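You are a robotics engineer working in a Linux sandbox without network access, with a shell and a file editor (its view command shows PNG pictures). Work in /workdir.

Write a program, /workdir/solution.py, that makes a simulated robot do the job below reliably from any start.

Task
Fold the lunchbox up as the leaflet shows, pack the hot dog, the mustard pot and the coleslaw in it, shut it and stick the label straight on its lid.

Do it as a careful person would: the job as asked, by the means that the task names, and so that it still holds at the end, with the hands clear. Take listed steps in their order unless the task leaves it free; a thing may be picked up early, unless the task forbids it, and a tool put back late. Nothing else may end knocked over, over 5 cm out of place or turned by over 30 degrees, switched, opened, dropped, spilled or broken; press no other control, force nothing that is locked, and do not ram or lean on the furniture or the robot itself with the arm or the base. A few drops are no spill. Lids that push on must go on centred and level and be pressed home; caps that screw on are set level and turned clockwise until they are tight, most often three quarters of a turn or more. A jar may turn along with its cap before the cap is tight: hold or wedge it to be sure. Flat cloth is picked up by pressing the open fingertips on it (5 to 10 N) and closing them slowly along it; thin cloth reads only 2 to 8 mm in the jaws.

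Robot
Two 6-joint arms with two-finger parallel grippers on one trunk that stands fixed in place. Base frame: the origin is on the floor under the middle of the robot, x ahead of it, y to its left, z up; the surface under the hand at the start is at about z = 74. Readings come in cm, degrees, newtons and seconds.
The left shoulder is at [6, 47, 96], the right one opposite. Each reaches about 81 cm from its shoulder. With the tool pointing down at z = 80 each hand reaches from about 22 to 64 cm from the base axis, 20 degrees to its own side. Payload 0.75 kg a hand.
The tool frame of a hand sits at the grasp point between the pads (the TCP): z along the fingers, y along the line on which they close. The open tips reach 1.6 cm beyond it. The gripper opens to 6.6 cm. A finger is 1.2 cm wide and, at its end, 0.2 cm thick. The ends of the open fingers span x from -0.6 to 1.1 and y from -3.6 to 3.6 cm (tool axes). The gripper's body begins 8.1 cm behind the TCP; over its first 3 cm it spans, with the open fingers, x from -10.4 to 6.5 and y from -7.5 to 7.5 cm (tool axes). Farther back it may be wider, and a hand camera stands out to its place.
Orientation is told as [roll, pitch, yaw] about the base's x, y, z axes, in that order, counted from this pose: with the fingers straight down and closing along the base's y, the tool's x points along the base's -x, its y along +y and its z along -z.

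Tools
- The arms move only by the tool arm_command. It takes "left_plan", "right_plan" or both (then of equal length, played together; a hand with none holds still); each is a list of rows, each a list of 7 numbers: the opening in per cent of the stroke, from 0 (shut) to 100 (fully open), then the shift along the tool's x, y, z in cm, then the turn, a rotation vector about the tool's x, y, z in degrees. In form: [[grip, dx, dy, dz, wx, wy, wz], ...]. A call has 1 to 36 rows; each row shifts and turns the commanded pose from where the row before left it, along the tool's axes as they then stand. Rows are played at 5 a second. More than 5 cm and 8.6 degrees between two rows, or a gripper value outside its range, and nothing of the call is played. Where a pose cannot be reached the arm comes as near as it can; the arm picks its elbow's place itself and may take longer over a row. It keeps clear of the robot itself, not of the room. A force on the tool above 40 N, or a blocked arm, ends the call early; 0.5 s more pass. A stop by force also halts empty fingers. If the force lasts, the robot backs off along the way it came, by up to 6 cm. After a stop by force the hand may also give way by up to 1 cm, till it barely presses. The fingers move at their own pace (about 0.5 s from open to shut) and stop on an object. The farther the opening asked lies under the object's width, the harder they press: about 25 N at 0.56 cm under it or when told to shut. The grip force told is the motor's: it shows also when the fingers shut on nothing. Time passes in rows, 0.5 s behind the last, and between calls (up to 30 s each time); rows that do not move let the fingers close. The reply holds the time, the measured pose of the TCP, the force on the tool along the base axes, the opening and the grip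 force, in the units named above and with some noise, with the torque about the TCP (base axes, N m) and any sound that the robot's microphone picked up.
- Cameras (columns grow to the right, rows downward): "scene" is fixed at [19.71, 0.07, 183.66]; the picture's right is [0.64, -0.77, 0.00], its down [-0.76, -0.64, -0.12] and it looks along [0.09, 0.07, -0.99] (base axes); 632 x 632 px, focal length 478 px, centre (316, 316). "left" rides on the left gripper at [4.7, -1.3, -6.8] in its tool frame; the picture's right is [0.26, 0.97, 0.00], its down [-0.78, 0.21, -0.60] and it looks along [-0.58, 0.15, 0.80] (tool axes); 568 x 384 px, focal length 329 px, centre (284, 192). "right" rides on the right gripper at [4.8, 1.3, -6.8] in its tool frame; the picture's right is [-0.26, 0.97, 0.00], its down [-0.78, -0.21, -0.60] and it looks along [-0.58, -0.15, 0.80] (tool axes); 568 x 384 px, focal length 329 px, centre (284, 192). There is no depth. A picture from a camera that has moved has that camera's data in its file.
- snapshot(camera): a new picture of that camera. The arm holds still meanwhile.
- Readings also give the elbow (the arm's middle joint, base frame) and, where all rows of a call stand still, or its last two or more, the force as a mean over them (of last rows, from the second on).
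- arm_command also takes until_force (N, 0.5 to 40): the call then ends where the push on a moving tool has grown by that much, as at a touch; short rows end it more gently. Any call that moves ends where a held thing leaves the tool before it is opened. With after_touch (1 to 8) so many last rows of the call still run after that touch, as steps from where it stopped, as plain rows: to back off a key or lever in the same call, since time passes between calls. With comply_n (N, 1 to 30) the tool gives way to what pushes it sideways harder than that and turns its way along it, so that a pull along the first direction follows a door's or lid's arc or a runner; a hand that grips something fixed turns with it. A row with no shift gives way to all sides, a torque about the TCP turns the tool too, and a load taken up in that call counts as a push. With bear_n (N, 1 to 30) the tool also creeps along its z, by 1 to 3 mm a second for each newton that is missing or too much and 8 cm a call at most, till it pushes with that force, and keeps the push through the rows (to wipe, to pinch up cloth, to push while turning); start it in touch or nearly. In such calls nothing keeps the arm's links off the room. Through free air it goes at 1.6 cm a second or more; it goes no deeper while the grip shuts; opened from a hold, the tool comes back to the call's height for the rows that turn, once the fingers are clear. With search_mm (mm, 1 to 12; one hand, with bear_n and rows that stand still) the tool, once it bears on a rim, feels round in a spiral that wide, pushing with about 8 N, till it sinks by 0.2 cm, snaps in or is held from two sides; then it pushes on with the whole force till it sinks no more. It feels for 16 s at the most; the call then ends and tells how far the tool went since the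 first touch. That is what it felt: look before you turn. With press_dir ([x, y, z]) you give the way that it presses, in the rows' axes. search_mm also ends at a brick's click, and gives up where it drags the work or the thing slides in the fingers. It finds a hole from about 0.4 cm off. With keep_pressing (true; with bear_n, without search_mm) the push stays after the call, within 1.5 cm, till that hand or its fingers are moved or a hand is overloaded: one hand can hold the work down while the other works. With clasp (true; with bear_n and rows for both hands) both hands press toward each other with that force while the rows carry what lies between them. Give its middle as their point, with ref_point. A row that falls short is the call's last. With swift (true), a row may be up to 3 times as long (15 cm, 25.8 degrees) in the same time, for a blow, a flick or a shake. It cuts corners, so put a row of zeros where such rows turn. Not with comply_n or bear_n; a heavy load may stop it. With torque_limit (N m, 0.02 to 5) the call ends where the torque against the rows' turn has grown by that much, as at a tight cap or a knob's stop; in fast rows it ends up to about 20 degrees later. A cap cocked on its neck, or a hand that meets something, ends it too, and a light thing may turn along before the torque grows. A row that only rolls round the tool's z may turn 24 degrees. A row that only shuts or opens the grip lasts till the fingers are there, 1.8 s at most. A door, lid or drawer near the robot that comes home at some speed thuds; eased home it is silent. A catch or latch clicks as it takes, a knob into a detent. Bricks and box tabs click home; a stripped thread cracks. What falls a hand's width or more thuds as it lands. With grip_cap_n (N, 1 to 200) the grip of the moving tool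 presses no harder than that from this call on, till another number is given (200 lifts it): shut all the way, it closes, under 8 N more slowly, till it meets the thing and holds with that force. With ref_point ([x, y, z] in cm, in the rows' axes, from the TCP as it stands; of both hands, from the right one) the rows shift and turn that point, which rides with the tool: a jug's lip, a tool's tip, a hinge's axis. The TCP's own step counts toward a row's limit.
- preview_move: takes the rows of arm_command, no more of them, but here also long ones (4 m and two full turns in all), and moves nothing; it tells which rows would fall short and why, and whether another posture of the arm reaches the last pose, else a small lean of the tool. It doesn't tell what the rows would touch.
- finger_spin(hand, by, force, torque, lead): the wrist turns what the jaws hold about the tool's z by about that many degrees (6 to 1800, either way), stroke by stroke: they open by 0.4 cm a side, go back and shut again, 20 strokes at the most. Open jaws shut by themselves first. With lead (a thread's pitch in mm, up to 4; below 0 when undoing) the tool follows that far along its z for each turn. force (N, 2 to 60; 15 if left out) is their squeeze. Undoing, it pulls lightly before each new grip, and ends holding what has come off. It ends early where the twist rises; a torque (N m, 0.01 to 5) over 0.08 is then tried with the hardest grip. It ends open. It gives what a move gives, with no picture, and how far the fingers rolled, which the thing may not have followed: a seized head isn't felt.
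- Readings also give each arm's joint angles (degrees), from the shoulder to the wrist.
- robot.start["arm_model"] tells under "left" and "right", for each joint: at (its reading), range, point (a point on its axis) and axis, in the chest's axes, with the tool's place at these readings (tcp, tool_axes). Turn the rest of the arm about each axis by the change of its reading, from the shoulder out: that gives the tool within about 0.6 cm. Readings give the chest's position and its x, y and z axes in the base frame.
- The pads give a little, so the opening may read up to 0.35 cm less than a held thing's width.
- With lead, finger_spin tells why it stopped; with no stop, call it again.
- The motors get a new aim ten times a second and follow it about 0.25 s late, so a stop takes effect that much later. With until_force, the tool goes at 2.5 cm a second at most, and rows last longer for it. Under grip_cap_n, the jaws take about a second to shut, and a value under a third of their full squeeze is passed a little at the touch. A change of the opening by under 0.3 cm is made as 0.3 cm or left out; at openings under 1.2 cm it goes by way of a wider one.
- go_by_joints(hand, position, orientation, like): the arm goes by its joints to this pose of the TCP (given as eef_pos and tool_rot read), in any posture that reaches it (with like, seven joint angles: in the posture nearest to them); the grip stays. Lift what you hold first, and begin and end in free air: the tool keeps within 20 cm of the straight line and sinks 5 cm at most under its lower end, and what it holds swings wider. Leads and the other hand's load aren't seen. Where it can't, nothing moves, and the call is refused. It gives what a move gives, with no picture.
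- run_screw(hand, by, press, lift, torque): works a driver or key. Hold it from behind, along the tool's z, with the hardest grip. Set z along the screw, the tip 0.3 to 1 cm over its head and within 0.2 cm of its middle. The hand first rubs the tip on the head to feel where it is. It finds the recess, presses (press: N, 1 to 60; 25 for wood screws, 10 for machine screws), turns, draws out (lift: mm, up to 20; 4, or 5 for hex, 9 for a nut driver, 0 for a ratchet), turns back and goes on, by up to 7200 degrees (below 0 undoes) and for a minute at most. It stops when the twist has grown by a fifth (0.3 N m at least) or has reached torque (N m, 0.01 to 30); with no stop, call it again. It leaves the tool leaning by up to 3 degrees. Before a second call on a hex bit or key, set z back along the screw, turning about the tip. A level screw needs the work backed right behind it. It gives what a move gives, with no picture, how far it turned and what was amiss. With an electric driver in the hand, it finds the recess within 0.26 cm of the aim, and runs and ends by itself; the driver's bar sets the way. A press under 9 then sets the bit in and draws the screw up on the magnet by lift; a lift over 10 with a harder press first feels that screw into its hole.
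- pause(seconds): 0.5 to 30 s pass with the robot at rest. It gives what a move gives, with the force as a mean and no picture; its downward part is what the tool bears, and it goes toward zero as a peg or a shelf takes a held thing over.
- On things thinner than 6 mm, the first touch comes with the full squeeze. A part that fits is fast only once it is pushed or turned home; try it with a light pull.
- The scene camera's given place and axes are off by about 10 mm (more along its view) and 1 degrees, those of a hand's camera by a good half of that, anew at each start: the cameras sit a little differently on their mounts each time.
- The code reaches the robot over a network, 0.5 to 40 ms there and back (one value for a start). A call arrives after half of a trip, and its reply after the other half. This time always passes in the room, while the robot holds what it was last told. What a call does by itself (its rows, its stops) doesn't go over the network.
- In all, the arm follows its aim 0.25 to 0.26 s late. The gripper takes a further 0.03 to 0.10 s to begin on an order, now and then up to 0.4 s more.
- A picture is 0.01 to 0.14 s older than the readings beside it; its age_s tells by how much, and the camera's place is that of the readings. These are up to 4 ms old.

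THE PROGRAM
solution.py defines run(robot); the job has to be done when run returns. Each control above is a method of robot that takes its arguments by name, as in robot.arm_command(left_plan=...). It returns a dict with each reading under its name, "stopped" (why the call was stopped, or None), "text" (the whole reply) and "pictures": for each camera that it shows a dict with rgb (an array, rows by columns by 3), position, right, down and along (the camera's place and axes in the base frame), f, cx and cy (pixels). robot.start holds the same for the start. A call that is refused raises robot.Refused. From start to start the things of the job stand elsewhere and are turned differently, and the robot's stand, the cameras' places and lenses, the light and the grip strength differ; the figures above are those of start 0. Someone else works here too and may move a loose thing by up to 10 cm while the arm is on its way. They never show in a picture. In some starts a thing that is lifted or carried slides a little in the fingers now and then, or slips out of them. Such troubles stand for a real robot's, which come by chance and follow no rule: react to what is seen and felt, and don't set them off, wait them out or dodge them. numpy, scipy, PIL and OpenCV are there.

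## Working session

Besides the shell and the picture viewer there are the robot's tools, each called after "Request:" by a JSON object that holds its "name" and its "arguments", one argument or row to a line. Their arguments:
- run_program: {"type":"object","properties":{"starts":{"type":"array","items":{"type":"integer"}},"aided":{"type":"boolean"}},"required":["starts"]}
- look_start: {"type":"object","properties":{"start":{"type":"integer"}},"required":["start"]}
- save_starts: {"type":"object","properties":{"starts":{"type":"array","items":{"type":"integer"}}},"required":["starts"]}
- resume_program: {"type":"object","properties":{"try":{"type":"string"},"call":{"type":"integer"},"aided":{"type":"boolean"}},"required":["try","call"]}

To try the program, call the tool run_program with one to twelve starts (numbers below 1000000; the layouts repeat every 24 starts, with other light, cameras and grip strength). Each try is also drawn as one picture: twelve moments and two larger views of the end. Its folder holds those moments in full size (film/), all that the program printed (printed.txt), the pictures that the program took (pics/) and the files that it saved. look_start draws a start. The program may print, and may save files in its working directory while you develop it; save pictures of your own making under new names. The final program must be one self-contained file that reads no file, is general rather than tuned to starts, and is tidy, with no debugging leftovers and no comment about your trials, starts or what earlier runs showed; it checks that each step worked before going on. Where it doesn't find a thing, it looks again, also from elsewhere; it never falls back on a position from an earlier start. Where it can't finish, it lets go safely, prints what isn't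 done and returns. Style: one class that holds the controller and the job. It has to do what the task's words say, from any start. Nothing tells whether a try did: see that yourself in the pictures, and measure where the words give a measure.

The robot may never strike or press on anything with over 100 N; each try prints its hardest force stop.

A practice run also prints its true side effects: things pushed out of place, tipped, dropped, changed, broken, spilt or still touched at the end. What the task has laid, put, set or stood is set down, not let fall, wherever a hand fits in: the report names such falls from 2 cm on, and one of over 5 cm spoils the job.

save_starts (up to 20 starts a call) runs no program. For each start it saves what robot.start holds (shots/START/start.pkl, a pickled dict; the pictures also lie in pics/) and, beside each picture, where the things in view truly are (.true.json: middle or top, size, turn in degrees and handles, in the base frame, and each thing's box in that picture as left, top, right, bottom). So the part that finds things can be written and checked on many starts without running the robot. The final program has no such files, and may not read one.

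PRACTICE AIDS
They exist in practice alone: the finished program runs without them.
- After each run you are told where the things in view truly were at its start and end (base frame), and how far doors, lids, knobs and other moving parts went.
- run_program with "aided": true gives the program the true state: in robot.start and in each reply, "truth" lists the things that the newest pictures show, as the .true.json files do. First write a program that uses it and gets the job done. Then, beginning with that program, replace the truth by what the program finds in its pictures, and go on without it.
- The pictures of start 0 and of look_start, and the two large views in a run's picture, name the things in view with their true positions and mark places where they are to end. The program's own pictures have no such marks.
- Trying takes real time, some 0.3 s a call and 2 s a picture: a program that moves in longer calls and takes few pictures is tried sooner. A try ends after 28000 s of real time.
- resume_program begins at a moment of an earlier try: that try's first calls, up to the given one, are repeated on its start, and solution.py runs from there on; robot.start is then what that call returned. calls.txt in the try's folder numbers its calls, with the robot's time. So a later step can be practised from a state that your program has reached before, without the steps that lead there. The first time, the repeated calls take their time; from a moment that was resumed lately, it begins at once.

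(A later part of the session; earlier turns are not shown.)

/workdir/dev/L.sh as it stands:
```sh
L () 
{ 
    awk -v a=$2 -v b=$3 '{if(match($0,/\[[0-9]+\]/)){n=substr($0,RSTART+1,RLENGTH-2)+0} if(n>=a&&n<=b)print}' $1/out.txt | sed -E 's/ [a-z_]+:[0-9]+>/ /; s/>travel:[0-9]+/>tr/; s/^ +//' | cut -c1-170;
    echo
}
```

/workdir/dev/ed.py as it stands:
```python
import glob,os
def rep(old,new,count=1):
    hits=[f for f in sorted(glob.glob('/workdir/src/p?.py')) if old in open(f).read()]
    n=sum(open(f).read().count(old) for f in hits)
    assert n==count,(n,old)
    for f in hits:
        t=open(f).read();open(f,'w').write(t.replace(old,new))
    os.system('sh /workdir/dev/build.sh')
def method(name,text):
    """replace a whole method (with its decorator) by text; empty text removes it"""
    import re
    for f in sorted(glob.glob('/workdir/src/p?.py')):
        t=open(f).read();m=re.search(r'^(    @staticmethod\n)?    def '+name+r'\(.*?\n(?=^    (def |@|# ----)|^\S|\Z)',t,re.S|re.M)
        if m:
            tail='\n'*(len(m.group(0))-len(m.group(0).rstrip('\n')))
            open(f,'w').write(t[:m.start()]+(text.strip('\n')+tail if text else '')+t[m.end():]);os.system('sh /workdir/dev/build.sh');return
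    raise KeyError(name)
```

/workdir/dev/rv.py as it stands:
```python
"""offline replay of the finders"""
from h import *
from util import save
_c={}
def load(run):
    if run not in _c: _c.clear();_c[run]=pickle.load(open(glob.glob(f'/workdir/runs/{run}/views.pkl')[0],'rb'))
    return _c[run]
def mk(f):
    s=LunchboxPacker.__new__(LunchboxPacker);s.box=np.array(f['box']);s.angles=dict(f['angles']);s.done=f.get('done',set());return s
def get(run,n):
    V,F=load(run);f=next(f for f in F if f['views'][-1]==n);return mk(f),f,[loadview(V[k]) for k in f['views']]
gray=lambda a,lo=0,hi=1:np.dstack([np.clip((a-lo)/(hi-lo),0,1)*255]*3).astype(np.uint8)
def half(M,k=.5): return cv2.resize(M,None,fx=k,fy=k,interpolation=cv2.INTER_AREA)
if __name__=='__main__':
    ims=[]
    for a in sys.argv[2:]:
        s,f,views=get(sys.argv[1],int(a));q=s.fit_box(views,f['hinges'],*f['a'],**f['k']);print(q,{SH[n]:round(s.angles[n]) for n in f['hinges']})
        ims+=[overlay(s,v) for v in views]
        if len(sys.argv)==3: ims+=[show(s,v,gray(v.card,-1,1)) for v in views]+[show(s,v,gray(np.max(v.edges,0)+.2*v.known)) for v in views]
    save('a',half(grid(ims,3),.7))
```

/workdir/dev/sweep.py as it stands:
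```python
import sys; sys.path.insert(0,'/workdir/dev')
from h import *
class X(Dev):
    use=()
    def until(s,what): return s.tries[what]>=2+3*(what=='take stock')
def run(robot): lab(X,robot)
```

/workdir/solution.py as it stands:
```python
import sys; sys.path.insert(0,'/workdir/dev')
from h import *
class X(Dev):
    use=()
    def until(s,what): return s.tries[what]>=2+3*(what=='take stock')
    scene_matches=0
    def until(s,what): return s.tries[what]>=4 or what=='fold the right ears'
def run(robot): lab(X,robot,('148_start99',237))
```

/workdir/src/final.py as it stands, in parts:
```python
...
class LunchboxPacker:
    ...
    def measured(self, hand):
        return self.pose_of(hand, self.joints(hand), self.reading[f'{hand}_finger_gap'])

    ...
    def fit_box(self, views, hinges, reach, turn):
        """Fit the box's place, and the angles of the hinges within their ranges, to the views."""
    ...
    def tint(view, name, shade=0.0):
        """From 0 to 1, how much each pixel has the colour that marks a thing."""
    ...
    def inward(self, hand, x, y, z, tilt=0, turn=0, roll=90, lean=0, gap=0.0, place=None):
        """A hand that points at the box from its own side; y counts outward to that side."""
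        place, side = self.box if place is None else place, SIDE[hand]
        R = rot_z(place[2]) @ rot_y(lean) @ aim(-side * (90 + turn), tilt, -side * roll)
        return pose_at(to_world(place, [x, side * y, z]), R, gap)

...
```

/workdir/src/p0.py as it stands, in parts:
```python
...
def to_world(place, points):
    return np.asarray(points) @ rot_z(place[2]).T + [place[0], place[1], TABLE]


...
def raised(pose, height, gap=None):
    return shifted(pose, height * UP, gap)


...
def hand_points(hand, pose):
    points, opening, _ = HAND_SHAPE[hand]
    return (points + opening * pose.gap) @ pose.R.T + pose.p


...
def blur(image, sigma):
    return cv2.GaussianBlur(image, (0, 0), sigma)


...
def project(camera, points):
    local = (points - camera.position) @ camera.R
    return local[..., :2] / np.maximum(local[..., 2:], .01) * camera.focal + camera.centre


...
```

```bash
cd /workdir/runs; . ../dev/L.sh; L $(ls -d 152_*) 237 320 | cut -c1-150
```

```text
## [237] 360s raise the back wall
[238] 363.7 take_wing:1334>pin:1088>tr R(-2.9 -12.1 2.0) e(1 -1 1) F(-16 -8 6) g0.00
[239] 365.0 take_wing:1334>pin:1089 R(-2.9 -12.0 0.5) e(1 -0 1) F(16 6 21) g0.00
[240] 372.2 take_wing:1338>tr L(16.5 16.6 13.4) e(2 2 2) F(-7 1 4) g4.10
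[241] 376.3 take_wing:1339 L(8.9 10.5 14.0) e(2 -0 2) F(-9 4 7) g0.19
[242] 377.6 take_wing:1341>pinch:1092>grip:498 L(8.9 10.5 14.0) e(2 -0 2) F(-8 4 6) g0.19
[243] 380.0 fold_back:1350 R(-3.0 -12.2 0.5) e(-0 -2 2) F(-1 -5 24) g0.00
[244] 384.5 fold_back:1352 L(15.3 10.3 11.3) e(-0 -2 5) F(-7 -1 8) g0.19
[245] 388.3 fold_back:1355 L(15.4 3.8 11.1) e(7 2 4) F(-15 5 7) g0.19 R(-13.1 -4.0 0.5) e(4 -8 2) F(7 0 4) g0.00
* fit[247] q-0.11 true(41.9 7.6 -1.4) err(-5.3 -5.1 -14.0) lBE~-6(-16) rFE~1(+13) rBE~-6(-6)
[248] 389.7 glance:961 R(-3.1 -11.9 1.7) e(-1 1 -2) F(6 7 -9) g0.00
[249] 392.9 glance:962>tr R(-2.5 -12.7 26.1) e(1 -0 1) F(1 2 -6) g6.57
* fit[250] q0.26 true(41.3 7.4 -3.0) err(-0.1 0.0 0.3) lBE~-5(-17)
[251] 396.3 glance:965>tr R(-3.4 -11.5 2.0) e(-1 3 1) F(1 1 4) g0.00
[252] 397.4 glance:966 R(-3.3 -11.5 0.5) e(-0 3 1) F(-7 -6 17) g0.00
[253] 400.4 fold_back:1363 L(6.6 10.7 14.1) e(2 2 1) F(12 2 -1) g0.19
[254] 403.1 fold_back:1364 R(-3.1 -19.0 12.0) e(-1 -0 0) F(8 6 -6) g0.00
[255] 404.8 grip:498 R(-3.2 -19.1 12.0) e(-2 -1 0) F(6 5 -6) g6.57
* fit[257] q0.36 true(41.1 7.2 -2.8) err(-0.1 -0.1 0.1) lBE~-13(-9)
[258] 408.6 break_front_crease:1395>pin:1088>tr R(-8.7 0.0 1.8) e(-2 0 0) F(-7 -14 2) g0.00
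[259] 410.2 break_front_crease:1395>pin:1089 R(-8.6 0.2 0.3) e(-1 2 1) F(-7 -13 21) g0.00
[260] 414.1 break_front_crease:1397 L(-7.3 10.9 20.4) e(3 4 -3) F(11 4 -9) g0.19
[261] 415.4 break_front_crease:1398 L(-0.6 10.9 18.8) e(1 4 -1) F(-9 5 4) g0.19
[262] 417.4 break_front_crease:1399 R(-8.5 -3.1 4.9) e(-1 -1 -3) F(6 13 -5) g0.00
[263] 419.1 break_front_crease:1401 L(6.3 10.7 14.1) e(0 2 1) F(-10 2 6) g0.19
[264] 420.9 fold_back:1370 L(6.2 18.2 15.6) e(-2 -0 -1) F(4 -1 -6) g4.98
[265] 424.5 survey:974>tr L(-5.9 12.9 26.0) e(-0 1 0) F(12 -3 -0) g6.35 R(-5.7 -12.9 25.8) e(1 -2 -2) F(9 8 -1) g6.61
* fit[268] q0.36 true(41.3 7.0 -0.3) err(-0.1 0.2 0.2) lBE=-13 lW=-5 rFE~1(+13) rBE=-11 rW=-20 B=88 F=23
## [268] 424s raise the front wall
[269] 428.1 pin:1088>tr R(2.2 -11.4 2.1) e(2 -1 3) F(-7 -6 5) g0.00
[270] 429.8 pin:1089 R(2.3 -11.4 0.5) e(3 -1 1) F(-5 -7 30) g0.00
[271] 434.2 pry:1293>tr L(-9.6 -5.1 5.3) e(1 -1 2) F(-5 11 2) g6.35
[272] 435.3 pry:1294 L(-9.6 -5.0 1.8) e(0 0 1) F(1 -3 4) g6.35
[273] 438.1 pry:1298 L(-8.0 -5.0 4.0) e(-6 0 -5) F(-8 7 -4) g3.84
[274] 441.0 fold_front:1421 L(-0.6 -5.0 4.1) e(-2 0 3) F(-20 22 21) g3.84
[276] 453.6 fold_front:1423 L(-5.8 -5.1 9.2) e(1 -1 -1) F(-1 -1 -7) g3.76
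[277] 455.3 fold_front:1424 R(2.1 -11.4 1.5) e(1 -1 -4) F(8 6 -8) g0.00
[278] 458.7 survey:974>tr L(-5.9 12.6 25.8) e(1 -0 -2) F(10 -3 -1) g6.35 R(-8.5 -17.0 33.1) e(1 -1 1) F(1 0 -6) g6.54
* fit[281] q0.42 true(41.7 7.1 -0.8) err(-0.0 -0.1 0.4) F=88 B=87 lFE=-12
## [281] 459s fold the right ears
## end [281] 459s real 176s
```

```bash
cd /workdir; cp src/final.py dev/good152.py; awk 'length>120{print FILENAME":"FNR": "$0}' src/p?.py; python3 - <<'EOF'
import ast,re
src=open('/workdir/src/final.py').read();t=ast.parse(src)
names=[n.name for n in ast.walk(t) if isinstance(n,ast.FunctionDef)]+[x.id for n in t.body if isinstance(n,ast.Assign) for tt in n.targets for x in ast.walk(tt) if isinstance(x,ast.Name)]
for n in set(names):
    if len(re.findall(r'\b'+n+r'\b',src))<2: print('unused',n)
for f in ast.walk(t):
    if isinstance(f,ast.FunctionDef):
        st={x.id for x in ast.walk(f) if isinstance(x,ast.Name) and isinstance(x.ctx,ast.Store)}|{a.arg for a in f.args.args}
        ld={x.id for x in ast.walk(f) if isinstance(x,ast.Name) and isinstance(x.ctx,ast.Load)}
        if st-ld-{'_'}: print(f.name,st-ld)
print(len(src.splitlines()))
EOF
python3 -m pyflakes src/final.py 2>&1 | head
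```

```text
src/p2.py:17:             for part in np.split(hand_points(hand, self.measured(hand)), HAND_SHAPE[hand][2])[:2 if hand == name else None]:
src/p2.py:277:         run = project(view.camera, to_world(self.box, rim + .1 * alongs)) - project(view.camera, to_world(self.box, rim))
src/p2.py:304:                         options += [{**self.angles, name: self.angles[name] + change, child: self.angles[child] - change}
src/p3.py:121:         layers = np.array([blur((self.tint(view, name) - .5) * view.open, width * scale) for name in ('hot dog', 'paper')])
src/p4.py:296:             self.go('right', *(raised(self.goal['right'], z) for z in (0, 7)), self.inward('right', -3, 19, 12, 45, -10))
src/p4.py:329:         self.go('left', *(self.at_wing(92 - angle / 4, -3, floor=angle) for angle in (10, 20, 30, 40, 52)), speed=8, dwell=5)
src/p5.py:297:             steps += [('fold the tuck flap', angles['flap'] >= 35, self.fold_flap), ('shut the lid', False, self.shut_lid)]
unused __init__
1964
python3.13: No module named pyflakes
```

```bash
cd /workdir/dev; python3 - <<'EOF'
from ed import *
rep('''            for part in np.split(hand_points(hand, self.measured(hand)), HAND_SHAPE[hand][2])[:2 if hand == name else None]:
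''','''            parts = np.split(hand_points(hand, self.measured(hand)), HAND_SHAPE[hand][2])
            for part in parts[:2] if hand == name else parts:
''')
rep('''        run = project(view.camera, to_world(self.box, rim + .1 * alongs)) - project(view.camera, to_world(self.box, rim))
''','''        run = np.subtract(*project(view.camera, to_world(self.box, [rim + .1 * alongs, rim])))
''')
rep('''                        options += [{**self.angles, name: self.angles[name] + change, child: self.angles[child] - change}
                                    for change in changes if low <= self.angles[child] - change <= high]
''','''                        options += [{**option, child: self.angles[child] - change}
                                    for option, change in zip(options[1:], changes)
                                    if low <= self.angles[child] - change <= high]
''')
rep('''        layers = np.array([blur((self.tint(view, name) - .5) * view.open, width * scale) for name in ('hot dog', 'paper')])
''','''        layers = np.array([blur((self.tint(view, name) - .5) * view.open, width * scale)
                           for name in ('hot dog', 'paper')])
''')
rep('''            self.go('right', *(raised(self.goal['right'], z) for z in (0, 7)), self.inward('right', -3, 19, 12, 45, -10))
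''','''            self.go('right', *(raised(self.goal['right'], z) for z in (0, 7)),
                    self.inward('right', -3, 19, 12, 45, -10))
''')
rep('''(10, 20, 30, 40, 52)), speed=8, dwell=5)
''','''(10, 20, 30, 40, 52)),
                speed=8, dwell=5)
''')
rep('''self.fold_flap), ('shut the lid', False, self.shut_lid)]
''','''self.fold_flap),
                      ('shut the lid', False, self.shut_lid)]
''')
EOF
python3 - <<'EOF'
import os,importlib.util,sys
from rv import *
sp=importlib.util.spec_from_file_location('old','/workdir/dev/good152.py');old=importlib.util.module_from_spec(sp);sp.loader.exec_module(old)
V,F=load('148_start116')
for f in [f for f in F if f['kind']=='box'][-7:-2]:
    s,_,views=get('148_start116',f['views'][-1]);q=s.fit_box(views,f['hinges'],*f['a'])
    o=mk(f);o.__class__=old.LunchboxPacker;q2=o.fit_box(views,f['hinges'],*f['a']);print(round(q,4),round(q2,4),s.angles==o.angles,list(f['hinges']))
EOF
cp sweep.py ../solution.py; sed -i 's/>=2+3/>=3+2/' ../solution.py sweep.py
```

```text
0.403 0.403 True []
0.4009 0.4009 True ['lid', 'flap']
0.4181 0.4181 True []
0.4538 0.4538 True ['lid', 'flap']
0.4425 0.4425 True []
```

Request:
{"name": "run_program", "arguments": {
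  "starts": [120,121,122,123,124,125,126,127,128,129,130,131],
  "aided": true
}}

```text
start 120: the program ran to its end; ended at 933 s after 513 calls; force stops 0; side effects: none; picture: runs/153_start120/film.png
truly, at the start (base frame, cm): lunchbox middle [26.1, 6.1, 74.1], turned -83.0 degrees; hot dog middle [31.0, 35.3, 75.8], turned 3.0 degrees; lunchbox inside top [26.4, 6.2, 74.3], turned -83.0 degrees; mustard pot middle [48.5, 33.3, 75.3], turned -110.0 degrees; coleslaw middle [57.0, 35.2, 75.7], turned 39.0 degrees; label middle [28.7, -30.3, 81.5], turned -61.0 degrees; lunchbox right back ear middle [36.9, -5.5, 74.1], turned to 0.0 degrees (shut 90.0, open 0.0); lunchbox right outer wall middle [27.7, -7.3, 74.1], turned to 0.0 degrees (shut 90.0, open 0.0); lunchbox back wall middle [35.6, 7.3, 74.1], turned to -0.0 degrees (shut 90.0, open 0.0); lunchbox right wall top middle [28.1, -10.7, 74.1], turned to 0.0 degrees (shut 90.0, open 0.0); lunchbox right lid wing middle [46.4, -3.1, 74.1], turned to 0.0 degrees (shut 90.0, open 0.0); lunchbox right inner wall middle [28.5, -14.1, 74.1], turned to 0.0 degrees (shut 90.0, open 0.0); lunchbox lid middle [44.9, 8.4, 74.1], turned to -0.0 degrees (shut 90.0, open 0.0); lunchbox right front ear middle [18.2, -7.8, 74.1], turned to -0.0 degrees (shut 90.0, open 0.0); lunchbox front wall middle [16.6, 5.0, 74.1], turned to 0.0 degrees (shut 90.0, open 0.0); lunchbox tuck flap middle [53.8, 9.5, 74.1], turned to -0.0 degrees (shut 90.0, open 0.0)
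truly, at the end (base frame, cm): lunchbox middle [37.9, 5.8, 74.1], turned -91.0 degrees; label middle [37.6, 3.7, 80.4], turned -90.0 degrees; label feeder middle [30.9, -29.1, 77.7], turned -61.0 degrees; pink runner stone middle [35.0, -56.0, 74.9], turned -90.0 degrees; crank arm middle [43.1, -60.7, 76.8], turned -90.0 degrees; grey bed stone middle [35.0, -65.0, 74.9], turned -90.0 degrees; mill bridge middle [48.5, -61.5, 76.4], turned -90.0 degrees; parts rest middle [46.5, -61.5, 74.8], turned -90.0 degrees; lunchbox left wall top middle [38.0, 15.9, 80.5], turned to 83.2 degrees (shut 90.0, open 0.0); lunchbox left outer wall middle [38.0, 16.2, 77.3], turned to 89.6 degrees (shut 90.0, open 0.0); lunchbox left inner wall middle [38.0, 15.5, 77.4], turned to 96.1 degrees (shut 90.0, open 0.0); lunchbox left lid wing middle [38.0, 15.0, 77.9], turned to 90.9 degrees (shut 90.0, open 0.0); lunchbox lid middle [38.0, 5.8, 80.2], turned to 91.5 degrees (shut 90.0, open 0.0); lunchbox front wall middle [31.5, 5.9, 77.3], turned to 89.4 degrees (shut 90.0, open 0.0); lunchbox tuck flap middle [31.8, 5.9, 77.2], turned to 88.1 degrees (shut 90.0, open 0.0)
truly, parts that move: lunchbox right back ear turns from 90 (shut) to 0 (open) degrees: 0 at the start, -42 to 149.9 on the way, 89.6 at the end; lunchbox right outer wall turns from 90 (shut) to 0 (open) degrees: 0 at the start, 0 to 90.4 on the way, 89.6 at the end; lunchbox back wall turns from 90 (shut) to 0 (open) degrees: -0 at the start, -0.1 to 151.4 on the way, 90.7 at the end; lunchbox right wall top turns from 90 (shut) to 0 (open) degrees: 0 at the start, 0 to 99.4 on the way, 84.8 at the end; lunchbox right lid wing turns from 90 (shut) to 0 (open) degrees: 0 at the start, -12.5 to 157.3 on the way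, 90.8 at the end; lunchbox right inner wall turns from 90 (shut) to 0 (open) degrees: 0 at the start, 0 to 109.8 on the way, 94.5 at the end; lunchbox lid turns from 90 (shut) to 0 (open) degrees: -0 at the start, -2.9 to 91.5 on the way, 91.5 at the end; lunchbox right front ear turns from 90 (shut) to 0 (open) degrees: -0 at the start, -20.7 to 147.9 on the way, 89.6 at the end

start 121: the program ran to its end; ended at 904 s after 495 calls; force stops 0; side effects: none; picture: runs/153_start121/film.png
truly, at the start (base frame, cm): lunchbox middle [29.9, 11.1, 74.2], turned -93.0 degrees; hot dog middle [36.6, 40.5, 76.0], turned -104.0 degrees; lunchbox inside top [30.3, 11.1, 74.3], turned -93.0 degrees; mustard pot middle [57.1, 27.6, 75.3], turned -62.0 degrees; coleslaw middle [48.3, 41.4, 75.7], turned -180.0 degrees; label middle [41.7, -33.7, 81.5], turned -79.0 degrees; lunchbox right outer wall middle [29.2, -2.3, 74.2], turned to 0.0 degrees (shut 90.0, open 0.0); lunchbox right wall top middle [29.0, -5.8, 74.2], turned to 0.0 degrees (shut 90.0, open 0.0); lunchbox right front ear middle [19.8, -1.2, 74.2], turned to -0.0 degrees (shut 90.0, open 0.0); lunchbox right inner wall middle [28.8, -9.2, 74.2], turned to 0.0 degrees (shut 90.0, open 0.0); lunchbox right back ear middle [38.7, -2.2, 74.1], turned to 0.0 degrees (shut 90.0, open 0.0); lunchbox front wall middle [20.4, 11.6, 74.2], turned to 0.0 degrees (shut 90.0, open 0.0); lunchbox back wall middle [39.5, 10.6, 74.1], turned to 0.0 degrees (shut 90.0, open 0.0); lunchbox right lid wing middle [48.4, -1.4, 74.1], turned to 0.0 degrees (shut 90.0, open 0.0); lunchbox lid middle [48.8, 10.1, 74.1], turned to -0.0 degrees (shut 90.0, open 0.0); lunchbox left inner wall middle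 [31.0, 31.5, 74.2], turned to -0.0 degrees (shut 90.0, open 0.0)
truly, at the end (base frame, cm): label middle [38.3, 4.3, 80.4], turned -89.0 degrees; pink runner stone middle [35.0, -56.0, 74.9], turned -90.0 degrees; label feeder middle [44.3, -33.2, 77.7], turned -79.0 degrees; crank arm middle [43.1, -60.7, 76.8], turned -90.0 degrees; grey bed stone middle [35.0, -65.0, 74.9], turned -90.0 degrees; mill bridge middle [48.5, -61.5, 76.4], turned -90.0 degrees; parts rest middle [46.5, -61.5, 74.8], turned -90.0 degrees; lunchbox left wall top middle [38.3, 16.1, 80.5], turned to 82.0 degrees (shut 90.0, open 0.0); lunchbox left outer wall middle [38.3, 16.5, 77.3], turned to 89.6 degrees (shut 90.0, open 0.0); lunchbox left inner wall middle [38.3, 15.8, 77.4], turned to 97.3 degrees (shut 90.0, open 0.0); lunchbox left lid wing middle [38.3, 15.3, 77.9], turned to 91.4 degrees (shut 90.0, open 0.0); lunchbox lid middle [38.5, 6.1, 80.2], turned to 91.5 degrees (shut 90.0, open 0.0); lunchbox front wall middle [32.0, 6.1, 77.3], turned to 89.3 degrees (shut 90.0, open 0.0); lunchbox tuck flap middle [32.3, 6.1, 77.2], turned to 88.1 degrees (shut 90.0, open 0.0)
truly, parts that move: lunchbox right outer wall turns from 90 (shut) to 0 (open) degrees: 0 at the start, 0 to 90.4 on the way, 89.6 at the end; lunchbox right wall top turns from 90 (shut) to 0 (open) degrees: 0 at the start, 0 to 99.5 on the way, 87.7 at the end; lunchbox right front ear turns from 90 (shut) to 0 (open) degrees: -0 at the start, -25.1 to 148.5 on the way, 89.6 at the end; lunchbox right inner wall turns from 90 (shut) to 0 (open) degrees: 0 at the start, 0 to 109.9 on the way, 91.6 at the end; lunchbox right back ear turns from 90 (shut) to 0 (open) degrees: 0 at the start, -51.1 to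 149.1 on the way, 89.6 at the end; lunchbox front wall turns from 90 (shut) to 0 (open) degrees: 0 at the start, 0 to 147 on the way, 89.3 at the end; lunchbox back wall turns from 90 (shut) to 0 (open) degrees: 0 at the start, 0 to 153.8 on the way, 90.7 at the end; lunchbox right lid wing turns from 90 (shut) to 0 (open) degrees: 0 at the start, -6.2 to 154.7 on the way, 92.1 at the end

start 122: the program ran to its end; ended at 936 s after 535 calls; force stops 0; side effects: none; picture: runs/153_start122/film.png
truly, at the start (base frame, cm): lunchbox middle [27.9, 9.6, 74.1], turned -116.0 degrees; hot dog middle [50.2, 36.2, 75.8], turned 175.0 degrees; lunchbox inside top [28.3, 9.4, 74.3], turned -116.0 degrees; mustard pot middle [50.7, 27.6, 75.3], turned -15.0 degrees; coleslaw middle [30.4, 42.4, 75.7], turned 15.0 degrees; label middle [34.7, -28.6, 81.5], turned -126.0 degrees; lunchbox right back ear middle [30.6, -6.1, 74.1], turned to 0.0 degrees (shut 90.0, open 0.0); lunchbox right lid wing middle [39.9, -9.3, 74.1], turned to 0.0 degrees (shut 90.0, open 0.0); lunchbox back wall middle [36.5, 5.3, 74.1], turned to -0.0 degrees (shut 90.0, open 0.0); lunchbox lid middle [44.9, 1.1, 74.1], turned to -0.0 degrees (shut 90.0, open 0.0); lunchbox left inner wall middle [37.0, 27.8, 74.1], turned to 0.0 degrees (shut 90.0, open 0.0); lunchbox right outer wall middle [21.9, -2.5, 74.1], turned to 0.0 degrees (shut 90.0, open 0.0); lunchbox right wall top middle [20.4, -5.6, 74.1], turned to 0.0 degrees (shut 90.0, open 0.0); lunchbox left wall top middle [35.5, 24.8, 74.1], turned to 0.0 degrees (shut 90.0, open 0.0); lunchbox right inner wall middle [18.8, -8.7, 74.1], turned to 0.0 degrees (shut 90.0, open 0.0); lunchbox tuck flap middle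 [53.0, -2.9, 74.1], turned to -0.0 degrees (shut 90.0, open 0.0)
truly, at the end (base frame, cm): label middle [38.0, 3.8, 80.4], turned -89.0 degrees; label feeder middle [36.8, -30.1, 77.7], turned -126.0 degrees; pink runner stone middle [35.0, -56.0, 74.9], turned -90.0 degrees; crank arm middle [43.1, -60.7, 76.8], turned -90.0 degrees; grey bed stone middle [35.0, -65.0, 74.9], turned -90.0 degrees; mill bridge middle [48.5, -61.5, 76.4], turned -90.0 degrees; parts rest middle [46.5, -61.5, 74.8], turned -90.0 degrees; lunchbox left wall top middle [37.8, 15.8, 80.5], turned to 81.8 degrees (shut 90.0, open 0.0); lunchbox left outer wall middle [37.8, 16.1, 77.3], turned to 89.6 degrees (shut 90.0, open 0.0); lunchbox left inner wall middle [37.8, 15.4, 77.4], turned to 97.5 degrees (shut 90.0, open 0.0); lunchbox left lid wing middle [37.9, 14.8, 77.9], turned to 93.1 degrees (shut 90.0, open 0.0); lunchbox lid middle [37.8, 5.8, 80.2], turned to 91.5 degrees (shut 90.0, open 0.0); lunchbox front wall middle [31.3, 5.8, 77.3], turned to 89.4 degrees (shut 90.0, open 0.0); lunchbox tuck flap middle [31.6, 5.8, 77.2], turned to 88.1 degrees (shut 90.0, open 0.0)
truly, parts that move: lunchbox right back ear turns from 90 (shut) to 0 (open) degrees: 0 at the start, -40.6 to 147.1 on the way, 89.6 at the end; lunchbox right lid wing turns from 90 (shut) to 0 (open) degrees: 0 at the start, -12.4 to 156.9 on the way, 93.5 at the end; lunchbox back wall turns from 90 (shut) to 0 (open) degrees: -0 at the start, -0.1 to 151 on the way, 90.6 at the end; lunchbox lid turns from 90 (shut) to 0 (open) degrees: -0 at the start, -6.4 to 91.5 on the way, 91.5 at the end; lunchbox left inner wall turns from 90 (shut) to 0 (open) degrees: 0 at the start, 0 to 110.3 on the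 way, 97.5 at the end; lunchbox right outer wall turns from 90 (shut) to 0 (open) degrees: 0 at the start, 0 to 90.4 on the way, 89.6 at the end; lunchbox right wall top turns from 90 (shut) to 0 (open) degrees: 0 at the start, 0 to 99.7 on the way, 93.7 at the end; lunchbox left wall top turns from 90 (shut) to 0 (open) degrees: 0 at the start, 0 to 99.4 on the way, 81.8 at the end

start 123: the program ran to its end; ended at 946 s after 510 calls; force stops 0; side effects: none; picture: runs/153_start123/film.png
truly, at the start (base frame, cm): lunchbox middle [28.3, 5.2, 74.1], turned -124.0 degrees; hot dog middle [30.7, 41.2, 75.8], turned -117.0 degrees; lunchbox inside top [28.7, 5.0, 74.3], turned -124.0 degrees; mustard pot middle [53.9, 36.6, 75.3], turned -120.0 degrees; coleslaw middle [63.8, 28.5, 75.7], turned 70.0 degrees; label middle [34.1, -27.2, 81.5], turned -83.0 degrees; lunchbox back wall middle [36.3, -0.1, 74.1], turned to -0.0 degrees (shut 90.0, open 0.0); lunchbox right back ear middle [29.1, -10.7, 74.1], turned to 0.0 degrees (shut 90.0, open 0.0); lunchbox right outer wall middle [20.9, -6.0, 74.1], turned to 0.0 degrees (shut 90.0, open 0.0); lunchbox right wall top middle [18.9, -8.9, 74.1], turned to 0.0 degrees (shut 90.0, open 0.0); lunchbox front wall middle [20.4, 10.5, 74.1], turned to 0.0 degrees (shut 90.0, open 0.0); lunchbox lid middle [44.1, -5.2, 74.1], turned to -0.0 degrees (shut 90.0, open 0.0); lunchbox right inner wall middle [17.0, -11.8, 74.1], turned to 0.0 degrees (shut 90.0, open 0.0); lunchbox right lid wing middle [37.8, -14.9, 74.1], turned to 0.0 degrees (shut 90.0, open 0.0); lunchbox left back ear middle [43.3, 10.7, 74.1], turned to 0.0 degrees (shut 90.0, open 0.0); lunchbox left outer wall middle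 [35.8, 16.5, 74.1], turned to 0.0 degrees (shut 90.0, open 0.0)
truly, at the end (base frame, cm): label middle [37.9, 3.2, 80.4], turned -91.0 degrees; thumb nut middle [25.0, -54.5, 74.8], turned 180.0 degrees; pink runner stone middle [35.0, -56.0, 74.9], turned -90.0 degrees; label feeder middle [36.7, -26.9, 77.7], turned -83.0 degrees; thumb nut middle [25.0, -60.5, 74.8], turned 180.0 degrees; crank arm middle [43.1, -60.7, 76.8], turned -90.0 degrees; grey bed stone middle [35.0, -65.0, 74.9], turned -90.0 degrees; catch cup middle [26.0, -68.0, 76.7], turned -90.0 degrees; mill bridge middle [48.5, -61.5, 76.4], turned -90.0 degrees; parts rest middle [46.5, -61.5, 74.8], turned -90.0 degrees; lunchbox left wall top middle [38.3, 15.3, 80.5], turned to 82.4 degrees (shut 90.0, open 0.0); lunchbox left outer wall middle [38.3, 15.6, 77.3], turned to 89.6 degrees (shut 90.0, open 0.0); lunchbox left inner wall middle [38.3, 14.9, 77.4], turned to 96.9 degrees (shut 90.0, open 0.0); lunchbox left lid wing middle [38.3, 14.4, 77.9], turned to 91.9 degrees (shut 90.0, open 0.0); lunchbox right wall top middle [37.9, -4.7, 80.4], turned to 94.0 degrees (shut 90.0, open 0.0); lunchbox lid middle [38.2, 5.3, 80.2], turned to 91.5 degrees (shut 90.0, open 0.0)
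truly, parts that move: lunchbox back wall turns from 90 (shut) to 0 (open) degrees: -0 at the start, -0.1 to 150.8 on the way, 90.7 at the end; lunchbox right back ear turns from 90 (shut) to 0 (open) degrees: 0 at the start, -39.9 to 150.5 on the way, 89.6 at the end; lunchbox right outer wall turns from 90 (shut) to 0 (open) degrees: 0 at the start, 0 to 90.4 on the way, 89.6 at the end; lunchbox right wall top turns from 90 (shut) to 0 (open) degrees: 0 at the start, 0 to 99.1 on the way, 94 at the end; lunchbox front wall turns from 90 (shut) to 0 (open) degrees: 0 at the start, 0 to 148.2 on the way, 89.4 at the end; lunchbox lid turns from 90 (shut) to 0 (open) degrees: -0 at the start, -3.2 to 91.5 on the way, 91.5 at the end; lunchbox right inner wall turns from 90 (shut) to 0 (open) degrees: 0 at the start, 0 to 109.8 on the way, 85.3 at the end; lunchbox right lid wing turns from 90 (shut) to 0 (open) degrees: 0 at the start, -12.8 to 156.7 on the way, 93.4 at the end

start 124: the program ran to its end; ended at 913 s after 514 calls; force stops 0; side effects: none; picture: runs/153_start124/film.png
truly, at the start (base frame, cm): lunchbox middle [30.8, 11.4, 74.2], turned -73.0 degrees; hot dog middle [30.5, 39.3, 76.0], turned 45.0 degrees; lunchbox inside top [31.2, 11.5, 74.3], turned -73.0 degrees; mustard pot middle [45.0, 29.9, 75.6], turned 51.0 degrees; coleslaw middle [51.8, 44.0, 75.7], turned 136.0 degrees; label middle [43.4, -35.1, 81.5], turned -90.0 degrees; lunchbox right front ear middle [25.7, -3.7, 74.2], turned to -0.0 degrees (shut 90.0, open 0.0); lunchbox right outer wall middle [34.9, -1.5, 74.2], turned to 0.0 degrees (shut 90.0, open 0.0); lunchbox right wall top middle [35.9, -4.8, 74.2], turned to 0.0 degrees (shut 90.0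, open 0.0); lunchbox right inner wall middle [37.0, -8.1, 74.2], turned to -0.0 degrees (shut 90.0, open 0.0); lunchbox left inner wall middle [24.7, 30.8, 74.2], turned to -0.0 degrees (shut 90.0, open 0.0); lunchbox left wall top middle [25.7, 27.6, 74.2], turned to -0.0 degrees (shut 90.0, open 0.0); lunchbox left back ear middle [36.0, 26.5, 74.2], turned to 0.0 degrees (shut 90.0, open 0.0); lunchbox front wall middle [21.8, 8.5, 74.2], turned to -0.0 degrees (shut 90.0, open 0.0); lunchbox left outer wall middle [26.8, 24.2, 74.2], turned to 0.0 degrees (shut 90.0, open 0.0); lunchbox right back ear middle [43.7, 1.9, 74.1], turned to 0.0 degrees (shut 90.0, open 0.0)
truly, at the end (base frame, cm): label middle [37.6, 4.9, 80.4], turned -89.0 degrees; thumb nut middle [25.0, -54.5, 74.8], turned -180.0 degrees; pink runner stone middle [35.0, -56.0, 74.9], turned -90.0 degrees; label feeder middle [46.0, -35.1, 77.7], turned -90.0 degrees; thumb nut middle [25.0, -60.5, 74.8], turned -180.0 degrees; crank arm middle [43.1, -60.7, 76.8], turned -90.0 degrees; grey bed stone middle [35.0, -65.0, 74.9], turned -90.0 degrees; catch cup middle [26.0, -68.0, 76.7], turned -90.0 degrees; mill bridge middle [48.5, -61.5, 76.4], turned -90.0 degrees; parts rest middle [46.5, -61.5, 74.8], turned -90.0 degrees; lunchbox left wall top middle [37.2, 16.7, 80.5], turned to 82.6 degrees (shut 90.0, open 0.0); lunchbox left outer wall middle [37.2, 17.0, 77.3], turned to 89.6 degrees (shut 90.0, open 0.0); lunchbox left inner wall middle [37.2, 16.3, 77.4], turned to 96.7 degrees (shut 90.0, open 0.0); lunchbox left lid wing middle [37.3, 15.8, 77.9], turned to 92.3 degrees (shut 90.0, open 0.0); lunchbox lid middle [37.5, 6.7, 80.2], turned to 91.5 degrees (shut 90.0, open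 0.0); lunchbox front wall middle [31.0, 6.6, 77.3], turned to 89.3 degrees (shut 90.0, open 0.0)
truly, parts that move: lunchbox right front ear turns from 90 (shut) to 0 (open) degrees: -0 at the start, -14 to 146 on the way, 89.6 at the end; lunchbox right outer wall turns from 90 (shut) to 0 (open) degrees: 0 at the start, 0 to 90.4 on the way, 89.6 at the end; lunchbox right wall top turns from 90 (shut) to 0 (open) degrees: 0 at the start, 0 to 99.5 on the way, 83.6 at the end; lunchbox right inner wall turns from 90 (shut) to 0 (open) degrees: -0 at the start, -0 to 108.4 on the way, 95.7 at the end; lunchbox left inner wall turns from 90 (shut) to 0 (open) degrees: -0 at the start, -0 to 109.5 on the way, 96.7 at the end; lunchbox left wall top turns from 90 (shut) to 0 (open) degrees: -0 at the start, -0 to 98.9 on the way, 82.6 at the end; lunchbox left back ear turns from 90 (shut) to 0 (open) degrees: 0 at the start, -61.9 to 147 on the way, 89.6 at the end; lunchbox front wall turns from 90 (shut) to 0 (open) degrees: -0 at the start, -0 to 142.9 on the way, 89.3 at the end

start 125: the program ran to its end; ended at 879 s after 493 calls; force stops 1, the hardest at 40 N; side effects: none; picture: runs/153_start125/film.png
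truly, at the start (base frame, cm): lunchbox middle [28.4, 3.4, 74.1], turned -85.0 degrees; hot dog middle [28.0, 33.9, 75.8], turned -180.0 degrees; lunchbox inside top [28.8, 3.4, 74.3], turned -85.0 degrees; mustard pot middle [43.9, 47.1, 75.3], turned 131.0 degrees; coleslaw middle [42.8, 35.3, 75.7], turned 58.0 degrees; label middle [31.1, -33.8, 81.5], turned -111.0 degrees; lunchbox back wall middle [37.9, 4.2, 74.1], turned to -0.0 degrees (shut 90.0, open 0.0); lunchbox right outer wall middle [29.6, -10.0, 74.1], turned to 0.0 degrees (shut 90.0, open 0.0); lunchbox right back ear middle [38.9, -8.6, 74.1], turned to 0.0 degrees (shut 90.0, open 0.0); lunchbox right front ear middle [20.1, -10.2, 74.1], turned to -0.0 degrees (shut 90.0, open 0.0); lunchbox left outer wall middle [27.2, 16.9, 74.1], turned to 0.0 degrees (shut 90.0, open 0.0); lunchbox right wall top middle [29.9, -13.5, 74.1], turned to 0.0 degrees (shut 90.0, open 0.0); lunchbox left back ear middle [36.7, 17.0, 74.1], turned to 0.0 degrees (shut 90.0, open 0.0); lunchbox left wall top middle [26.9, 20.3, 74.1], turned to 0.0 degrees (shut 90.0, open 0.0); lunchbox lid middle [47.3, 5.1, 74.1], turned to -0.0 degrees (shut 90.0, open 0.0); lunchbox right inner wall middle [30.2, -16.9, 74.1], turned to 0.0 degrees (shut 90.0, open 0.0)
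truly, at the end (base frame, cm): label middle [38.3, 3.0, 80.4], turned -90.0 degrees; label feeder middle [33.5, -34.7, 77.7], turned -111.0 degrees; pink runner stone middle [35.0, -56.0, 74.9], turned -90.0 degrees; thumb nut middle [25.0, -60.5, 74.8], turned -180.0 degrees; crank arm middle [43.1, -60.7, 76.8], turned -90.0 degrees; grey bed stone middle [35.0, -65.0, 74.9], turned -90.0 degrees; catch cup middle [26.0, -68.0, 76.7], turned -90.0 degrees; mill bridge middle [48.5, -61.5, 76.4], turned -90.0 degrees; parts rest middle [46.5, -61.5, 74.8], turned -90.0 degrees; lunchbox left wall top middle [38.6, 15.1, 80.5], turned to 81.8 degrees (shut 90.0, open 0.0); lunchbox left outer wall middle [38.6, 15.5, 77.3], turned to 89.6 degrees (shut 90.0, open 0.0); lunchbox left inner wall middle [38.6, 14.7, 77.4], turned to 97.5 degrees (shut 90.0, open 0.0); lunchbox left lid wing middle [38.6, 14.2, 77.9], turned to 92.1 degrees (shut 90.0, open 0.0); lunchbox lid middle [38.6, 5.1, 80.2], turned to 91.4 degrees (shut 90.0, open 0.0); lunchbox front wall middle [32.1, 5.2, 77.3], turned to 89.4 degrees (shut 90.0, open 0.0); lunchbox tuck flap middle [32.4, 5.2, 77.2], turned to 88.1 degrees (shut 90.0, open 0.0)
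truly, parts that move: lunchbox back wall turns from 90 (shut) to 0 (open) degrees: -0 at the start, -0.1 to 152.2 on the way, 90.7 at the end; lunchbox right outer wall turns from 90 (shut) to 0 (open) degrees: 0 at the start, 0 to 90.4 on the way, 89.6 at the end; lunchbox right back ear turns from 90 (shut) to 0 (open) degrees: 0 at the start, -45.3 to 149.1 on the way, 89.6 at the end; lunchbox right front ear turns from 90 (shut) to 0 (open) degrees: -0 at the start, -7.4 to 146.8 on the way, 89.6 at the end; lunchbox left outer wall turns from 90 (shut) to 0 (open) degrees: 0 at the start, 0 to 90 on the way, 89.6 at the end; lunchbox right wall top turns from 90 (shut) to 0 (open) degrees: 0 at the start, 0 to 99.6 on the way, 92.8 at the end; lunchbox left back ear turns from 90 (shut) to 0 (open) degrees: 0 at the start, -45.3 to 151.1 on the way, 89.6 at the end; lunchbox left wall top turns from 90 (shut) to 0 (open) degrees: 0 at the start, 0 to 98.6 on the way, 81.8 at the end

start 126: the program ran to its end; ended at 899 s after 494 calls; force stops 0; side effects: none; picture: runs/153_start126/film.png
truly, at the start (base frame, cm): lunchbox middle [30.9, 14.9, 74.2], turned -94.0 degrees; hot dog middle [38.7, 40.9, 76.0], turned -126.0 degrees; lunchbox inside top [31.3, 14.9, 74.3], turned -94.0 degrees; mustard pot middle [52.1, 29.2, 75.5], turned 105.0 degrees; coleslaw middle [53.6, 40.9, 75.7], turned 58.0 degrees; label middle [33.7, -33.0, 81.5], turned -98.0 degrees; lunchbox left inner wall middle [32.1, 35.3, 74.2], turned to -0.0 degrees (shut 90.0, open 0.0); lunchbox left wall top middle [31.9, 31.9, 74.2], turned to -0.0 degrees (shut 90.0, open 0.0); lunchbox right wall top middle [29.9, -2.0, 74.2], turned to -0.0 degrees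 (shut 90.0, open 0.0); lunchbox right outer wall middle [30.1, 1.4, 74.2], turned to 0.0 degrees (shut 90.0, open 0.0); lunchbox right inner wall middle [29.7, -5.5, 74.2], turned to -0.0 degrees (shut 90.0, open 0.0); lunchbox left outer wall middle [31.7, 28.4, 74.2], turned to 0.0 degrees (shut 90.0, open 0.0); lunchbox left front ear middle [22.3, 28.3, 74.2], turned to -0.0 degrees (shut 90.0, open 0.0); lunchbox right back ear middle [39.5, 1.5, 74.1], turned to 0.0 degrees (shut 90.0, open 0.0); lunchbox left back ear middle [41.1, 27.2, 74.2], turned to 0.0 degrees (shut 90.0, open 0.0); lunchbox front wall middle [21.4, 15.5, 74.2], turned to -0.0 degrees (shut 90.0, open 0.0)
truly, at the end (base frame, cm): label middle [38.4, 3.9, 80.4], turned -90.0 degrees; label feeder middle [36.2, -33.4, 77.7], turned -98.0 degrees; thumb nut middle [25.0, -54.5, 74.8], turned 180.0 degrees; pink runner stone middle [35.0, -56.0, 74.9], turned -90.0 degrees; thumb nut middle [25.0, -60.5, 74.8], turned 180.0 degrees; crank arm middle [43.1, -60.7, 76.8], turned -90.0 degrees; grey bed stone middle [35.0, -65.0, 74.9], turned -90.0 degrees; catch cup middle [26.0, -68.0, 76.7], turned -90.0 degrees; mill bridge middle [48.5, -61.5, 76.4], turned -90.0 degrees; parts rest middle [46.5, -61.5, 74.8], turned -90.0 degrees; lunchbox left wall top middle [38.5, 15.9, 80.5], turned to 83.6 degrees (shut 90.0, open 0.0); lunchbox left outer wall middle [38.5, 16.2, 77.3], turned to 89.6 degrees (shut 90.0, open 0.0); lunchbox left inner wall middle [38.5, 15.5, 77.4], turned to 95.7 degrees (shut 90.0, open 0.0); lunchbox left lid wing middle [38.5, 14.9, 77.9], turned to 93.4 degrees (shut 90.0, open 0.0); lunchbox lid middle [38.4, 5.9, 80.2], turned to 91.3 degrees (shut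 90.0, open 0.0); lunchbox front wall middle [31.9, 5.9, 77.3], turned to 89.3 degrees (shut 90.0, open 0.0)
truly, parts that move: lunchbox left inner wall turns from 90 (shut) to 0 (open) degrees: -0 at the start, -0 to 110.3 on the way, 95.7 at the end; lunchbox left wall top turns from 90 (shut) to 0 (open) degrees: -0 at the start, -0 to 98.8 on the way, 83.6 at the end; lunchbox right wall top turns from 90 (shut) to 0 (open) degrees: -0 at the start, -0 to 99.6 on the way, 86.2 at the end; lunchbox right outer wall turns from 90 (shut) to 0 (open) degrees: 0 at the start, 0 to 90.4 on the way, 89.6 at the end; lunchbox right inner wall turns from 90 (shut) to 0 (open) degrees: -0 at the start, -0 to 109.8 on the way, 93.1 at the end; lunchbox left outer wall turns from 90 (shut) to 0 (open) degrees: 0 at the start, 0 to 90.3 on the way, 89.6 at the end; lunchbox left front ear turns from 90 (shut) to 0 (open) degrees: -0 at the start, -27.4 to 149.4 on the way, 89.6 at the end; lunchbox right back ear turns from 90 (shut) to 0 (open) degrees: 0 at the start, -46.3 to 146.3 on the way, 89.6 at the end

start 127: the program ran to its end; ended at 948 s after 525 calls; force stops 0; side effects: none; picture: runs/153_start127/film.png
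truly, at the start (base frame, cm): lunchbox middle [33.2, 6.5, 74.1], turned -76.0 degrees; hot dog middle [29.1, 36.6, 75.8], turned -22.0 degrees; lunchbox inside top [33.6, 6.6, 74.3], turned -76.0 degrees; mustard pot middle [43.1, 29.4, 75.3], turned -20.0 degrees; coleslaw middle [43.0, 45.0, 75.7], turned -3.0 degrees; label middle [45.8, -31.7, 81.5], turned -66.0 degrees; lunchbox left back ear middle [39.1, 21.3, 74.1], turned to 0.0 degrees (shut 90.0, open 0.0); lunchbox left lid wing middle [48.8, 22.4, 74.1], turned to 0.0 degrees (shut 90.0, open 0.0); lunchbox left inner wall middle [28.1, 26.3, 74.1], turned to 0.0 degrees (shut 90.0, open 0.0); lunchbox left wall top middle [29.0, 23.0, 74.1], turned to 0.0 degrees (shut 90.0, open 0.0); lunchbox left outer wall middle [29.8, 19.6, 74.1], turned to 0.0 degrees (shut 90.0, open 0.0); lunchbox right front ear middle [27.3, -8.3, 74.1], turned to -0.0 degrees (shut 90.0, open 0.0); lunchbox front wall middle [24.0, 4.1, 74.1], turned to 0.0 degrees (shut 90.0, open 0.0); lunchbox right outer wall middle [36.5, -6.6, 74.1], turned to 0.0 degrees (shut 90.0, open 0.0); lunchbox lid middle [51.5, 11.2, 74.1], turned to -0.0 degrees (shut 90.0, open 0.0); lunchbox back wall middle [42.5, 8.9, 74.1], turned to -0.0 degrees (shut 90.0, open 0.0)
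truly, at the end (base frame, cm): label middle [38.2, 3.6, 80.4], turned -91.0 degrees; thumb nut middle [25.0, -54.5, 74.8], turned -180.0 degrees; pink runner stone middle [35.0, -56.0, 74.9], turned -90.0 degrees; thumb nut middle [25.0, -60.5, 74.8], turned -180.0 degrees; crank arm middle [43.1, -60.7, 76.8], turned -90.0 degrees; label feeder middle [48.1, -30.6, 77.7], turned -66.0 degrees; grey bed stone middle [35.0, -65.0, 74.9], turned -90.0 degrees; catch cup middle [26.0, -68.0, 76.7], turned -90.0 degrees; mill bridge middle [48.5, -61.5, 76.4], turned -90.0 degrees; parts rest middle [46.5, -61.5, 74.8], turned -90.0 degrees; lunchbox left wall top middle [38.6, 15.6, 80.5], turned to 82.7 degrees (shut 90.0, open 0.0); lunchbox left outer wall middle [38.6, 15.9, 77.3], turned to 89.6 degrees (shut 90.0, open 0.0); lunchbox left inner wall middle [38.6, 15.2, 77.4], turned to 96.6 degrees (shut 90.0, open 0.0); lunchbox left lid wing middle [38.6, 14.6, 77.9], turned to 92.9 degrees (shut 90.0, open 0.0); lunchbox lid middle [38.5, 5.5, 80.2], turned to 91.5 degrees (shut 90.0, open 0.0); lunchbox front wall middle [31.9, 5.7, 77.3], turned to 89.3 degrees (shut 90.0, open 0.0)
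truly, parts that move: lunchbox left back ear turns from 90 (shut) to 0 (open) degrees: 0 at the start, -49.9 to 150 on the way, 89.6 at the end; lunchbox left lid wing turns from 90 (shut) to 0 (open) degrees: 0 at the start, -16.3 to 155.9 on the way, 92.9 at the end; lunchbox left inner wall turns from 90 (shut) to 0 (open) degrees: 0 at the start, 0 to 109.5 on the way, 96.6 at the end; lunchbox left wall top turns from 90 (shut) to 0 (open) degrees: 0 at the start, 0 to 99.5 on the way, 82.7 at the end; lunchbox left outer wall turns from 90 (shut) to 0 (open) degrees: 0 at the start, 0 to 90.4 on the way, 89.6 at the end; lunchbox right front ear turns from 90 (shut) to 0 (open) degrees: -0 at the start, -19.7 to 147.8 on the way, 89.6 at the end; lunchbox front wall turns from 90 (shut) to 0 (open) degrees: 0 at the start, 0 to 145 on the way, 89.3 at the end; lunchbox right outer wall turns from 90 (shut) to 0 (open) degrees: 0 at the start, 0 to 90.4 on the way, 89.6 at the end

start 128: the program ran to its end; ended at 916 s after 510 calls; force stops 0; side effects: none; picture: runs/153_start128/film.png
truly, at the start (base frame, cm): lunchbox middle [32.1, 5.8, 74.1], turned -73.0 degrees; hot dog middle [33.8, 42.2, 75.8], turned 40.0 degrees; lunchbox inside top [32.5, 5.9, 74.3], turned -73.0 degrees; mustard pot middle [58.5, 41.4, 75.3], turned 151.0 degrees; coleslaw middle [47.9, 34.2, 75.7], turned -7.0 degrees; label middle [33.4, -28.8, 81.5], turned -122.0 degrees; lunchbox right outer wall middle [35.9, -7.2, 74.1], turned to 0.0 degrees (shut 90.0, open 0.0); lunchbox right wall top middle [36.9, -10.5, 74.1], turned to 0.0 degrees (shut 90.0, open 0.0); lunchbox right back ear middle [44.8, -3.9, 74.1], turned to 0.0 degrees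 (shut 90.0, open 0.0); lunchbox back wall middle [41.2, 8.5, 74.1], turned to -0.0 degrees (shut 90.0, open 0.0); lunchbox right front ear middle [26.7, -9.2, 74.1], turned to -0.0 degrees (shut 90.0, open 0.0); lunchbox right inner wall middle [37.9, -13.8, 74.1], turned to 0.0 degrees (shut 90.0, open 0.0); lunchbox front wall middle [22.9, 3.0, 74.1], turned to 0.0 degrees (shut 90.0, open 0.0); lunchbox right lid wing middle [53.7, 0.2, 74.1], turned to 0.0 degrees (shut 90.0, open 0.0); lunchbox lid middle [50.2, 11.2, 74.1], turned to -0.0 degrees (shut 90.0, open 0.0); lunchbox left back ear middle [37.4, 20.8, 74.1], turned to 0.0 degrees (shut 90.0, open 0.0)
truly, at the end (base frame, cm): label middle [37.8, 4.3, 80.4], turned -89.0 degrees; label feeder middle [35.6, -30.2, 77.7], turned -122.0 degrees; thumb nut middle [25.0, -54.5, 74.8], turned 180.0 degrees; pink runner stone middle [35.0, -56.0, 74.9], turned -90.0 degrees; thumb nut middle [25.0, -60.5, 74.8], turned 180.0 degrees; crank arm middle [43.1, -60.7, 76.8], turned -90.0 degrees; grey bed stone middle [35.0, -65.0, 74.9], turned -90.0 degrees; catch cup middle [26.0, -68.0, 76.7], turned -90.0 degrees; mill bridge middle [48.5, -61.5, 76.4], turned -90.0 degrees; parts rest middle [46.5, -61.5, 74.8], turned -90.0 degrees; lunchbox left wall top middle [37.8, 16.3, 80.5], turned to 82.6 degrees (shut 90.0, open 0.0); lunchbox left outer wall middle [37.8, 16.6, 77.3], turned to 89.6 degrees (shut 90.0, open 0.0); lunchbox left inner wall middle [37.8, 15.9, 77.4], turned to 96.6 degrees (shut 90.0, open 0.0); lunchbox left lid wing middle [37.8, 15.4, 77.9], turned to 92.2 degrees (shut 90.0, open 0.0); lunchbox lid middle [37.9, 6.3, 80.2], turned to 91.2 degrees (shut 90.0, open 0.0);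 lunchbox front wall middle [31.4, 6.3, 77.3], turned to 89.3 degrees (shut 90.0, open 0.0)
truly, parts that move: lunchbox right outer wall turns from 90 (shut) to 0 (open) degrees: 0 at the start, 0 to 90.4 on the way, 89.6 at the end; lunchbox right wall top turns from 90 (shut) to 0 (open) degrees: 0 at the start, 0 to 99.6 on the way, 93.5 at the end; lunchbox right back ear turns from 90 (shut) to 0 (open) degrees: 0 at the start, -59.5 to 155.6 on the way, 89.6 at the end; lunchbox back wall turns from 90 (shut) to 0 (open) degrees: -0 at the start, -0.1 to 156.3 on the way, 90.9 at the end; lunchbox right front ear turns from 90 (shut) to 0 (open) degrees: -0 at the start, -25.8 to 147.5 on the way, 89.6 at the end; lunchbox right inner wall turns from 90 (shut) to 0 (open) degrees: 0 at the start, 0 to 109.9 on the way, 85.8 at the end; lunchbox front wall turns from 90 (shut) to 0 (open) degrees: 0 at the start, 0 to 147.2 on the way, 89.3 at the end; lunchbox right lid wing turns from 90 (shut) to 0 (open) degrees: 0 at the start, -12.3 to 155 on the way, 91.9 at the end

start 129: the program ran to its end; ended at 936 s after 499 calls; force stops 0; side effects: none; picture: runs/153_start129/film.png
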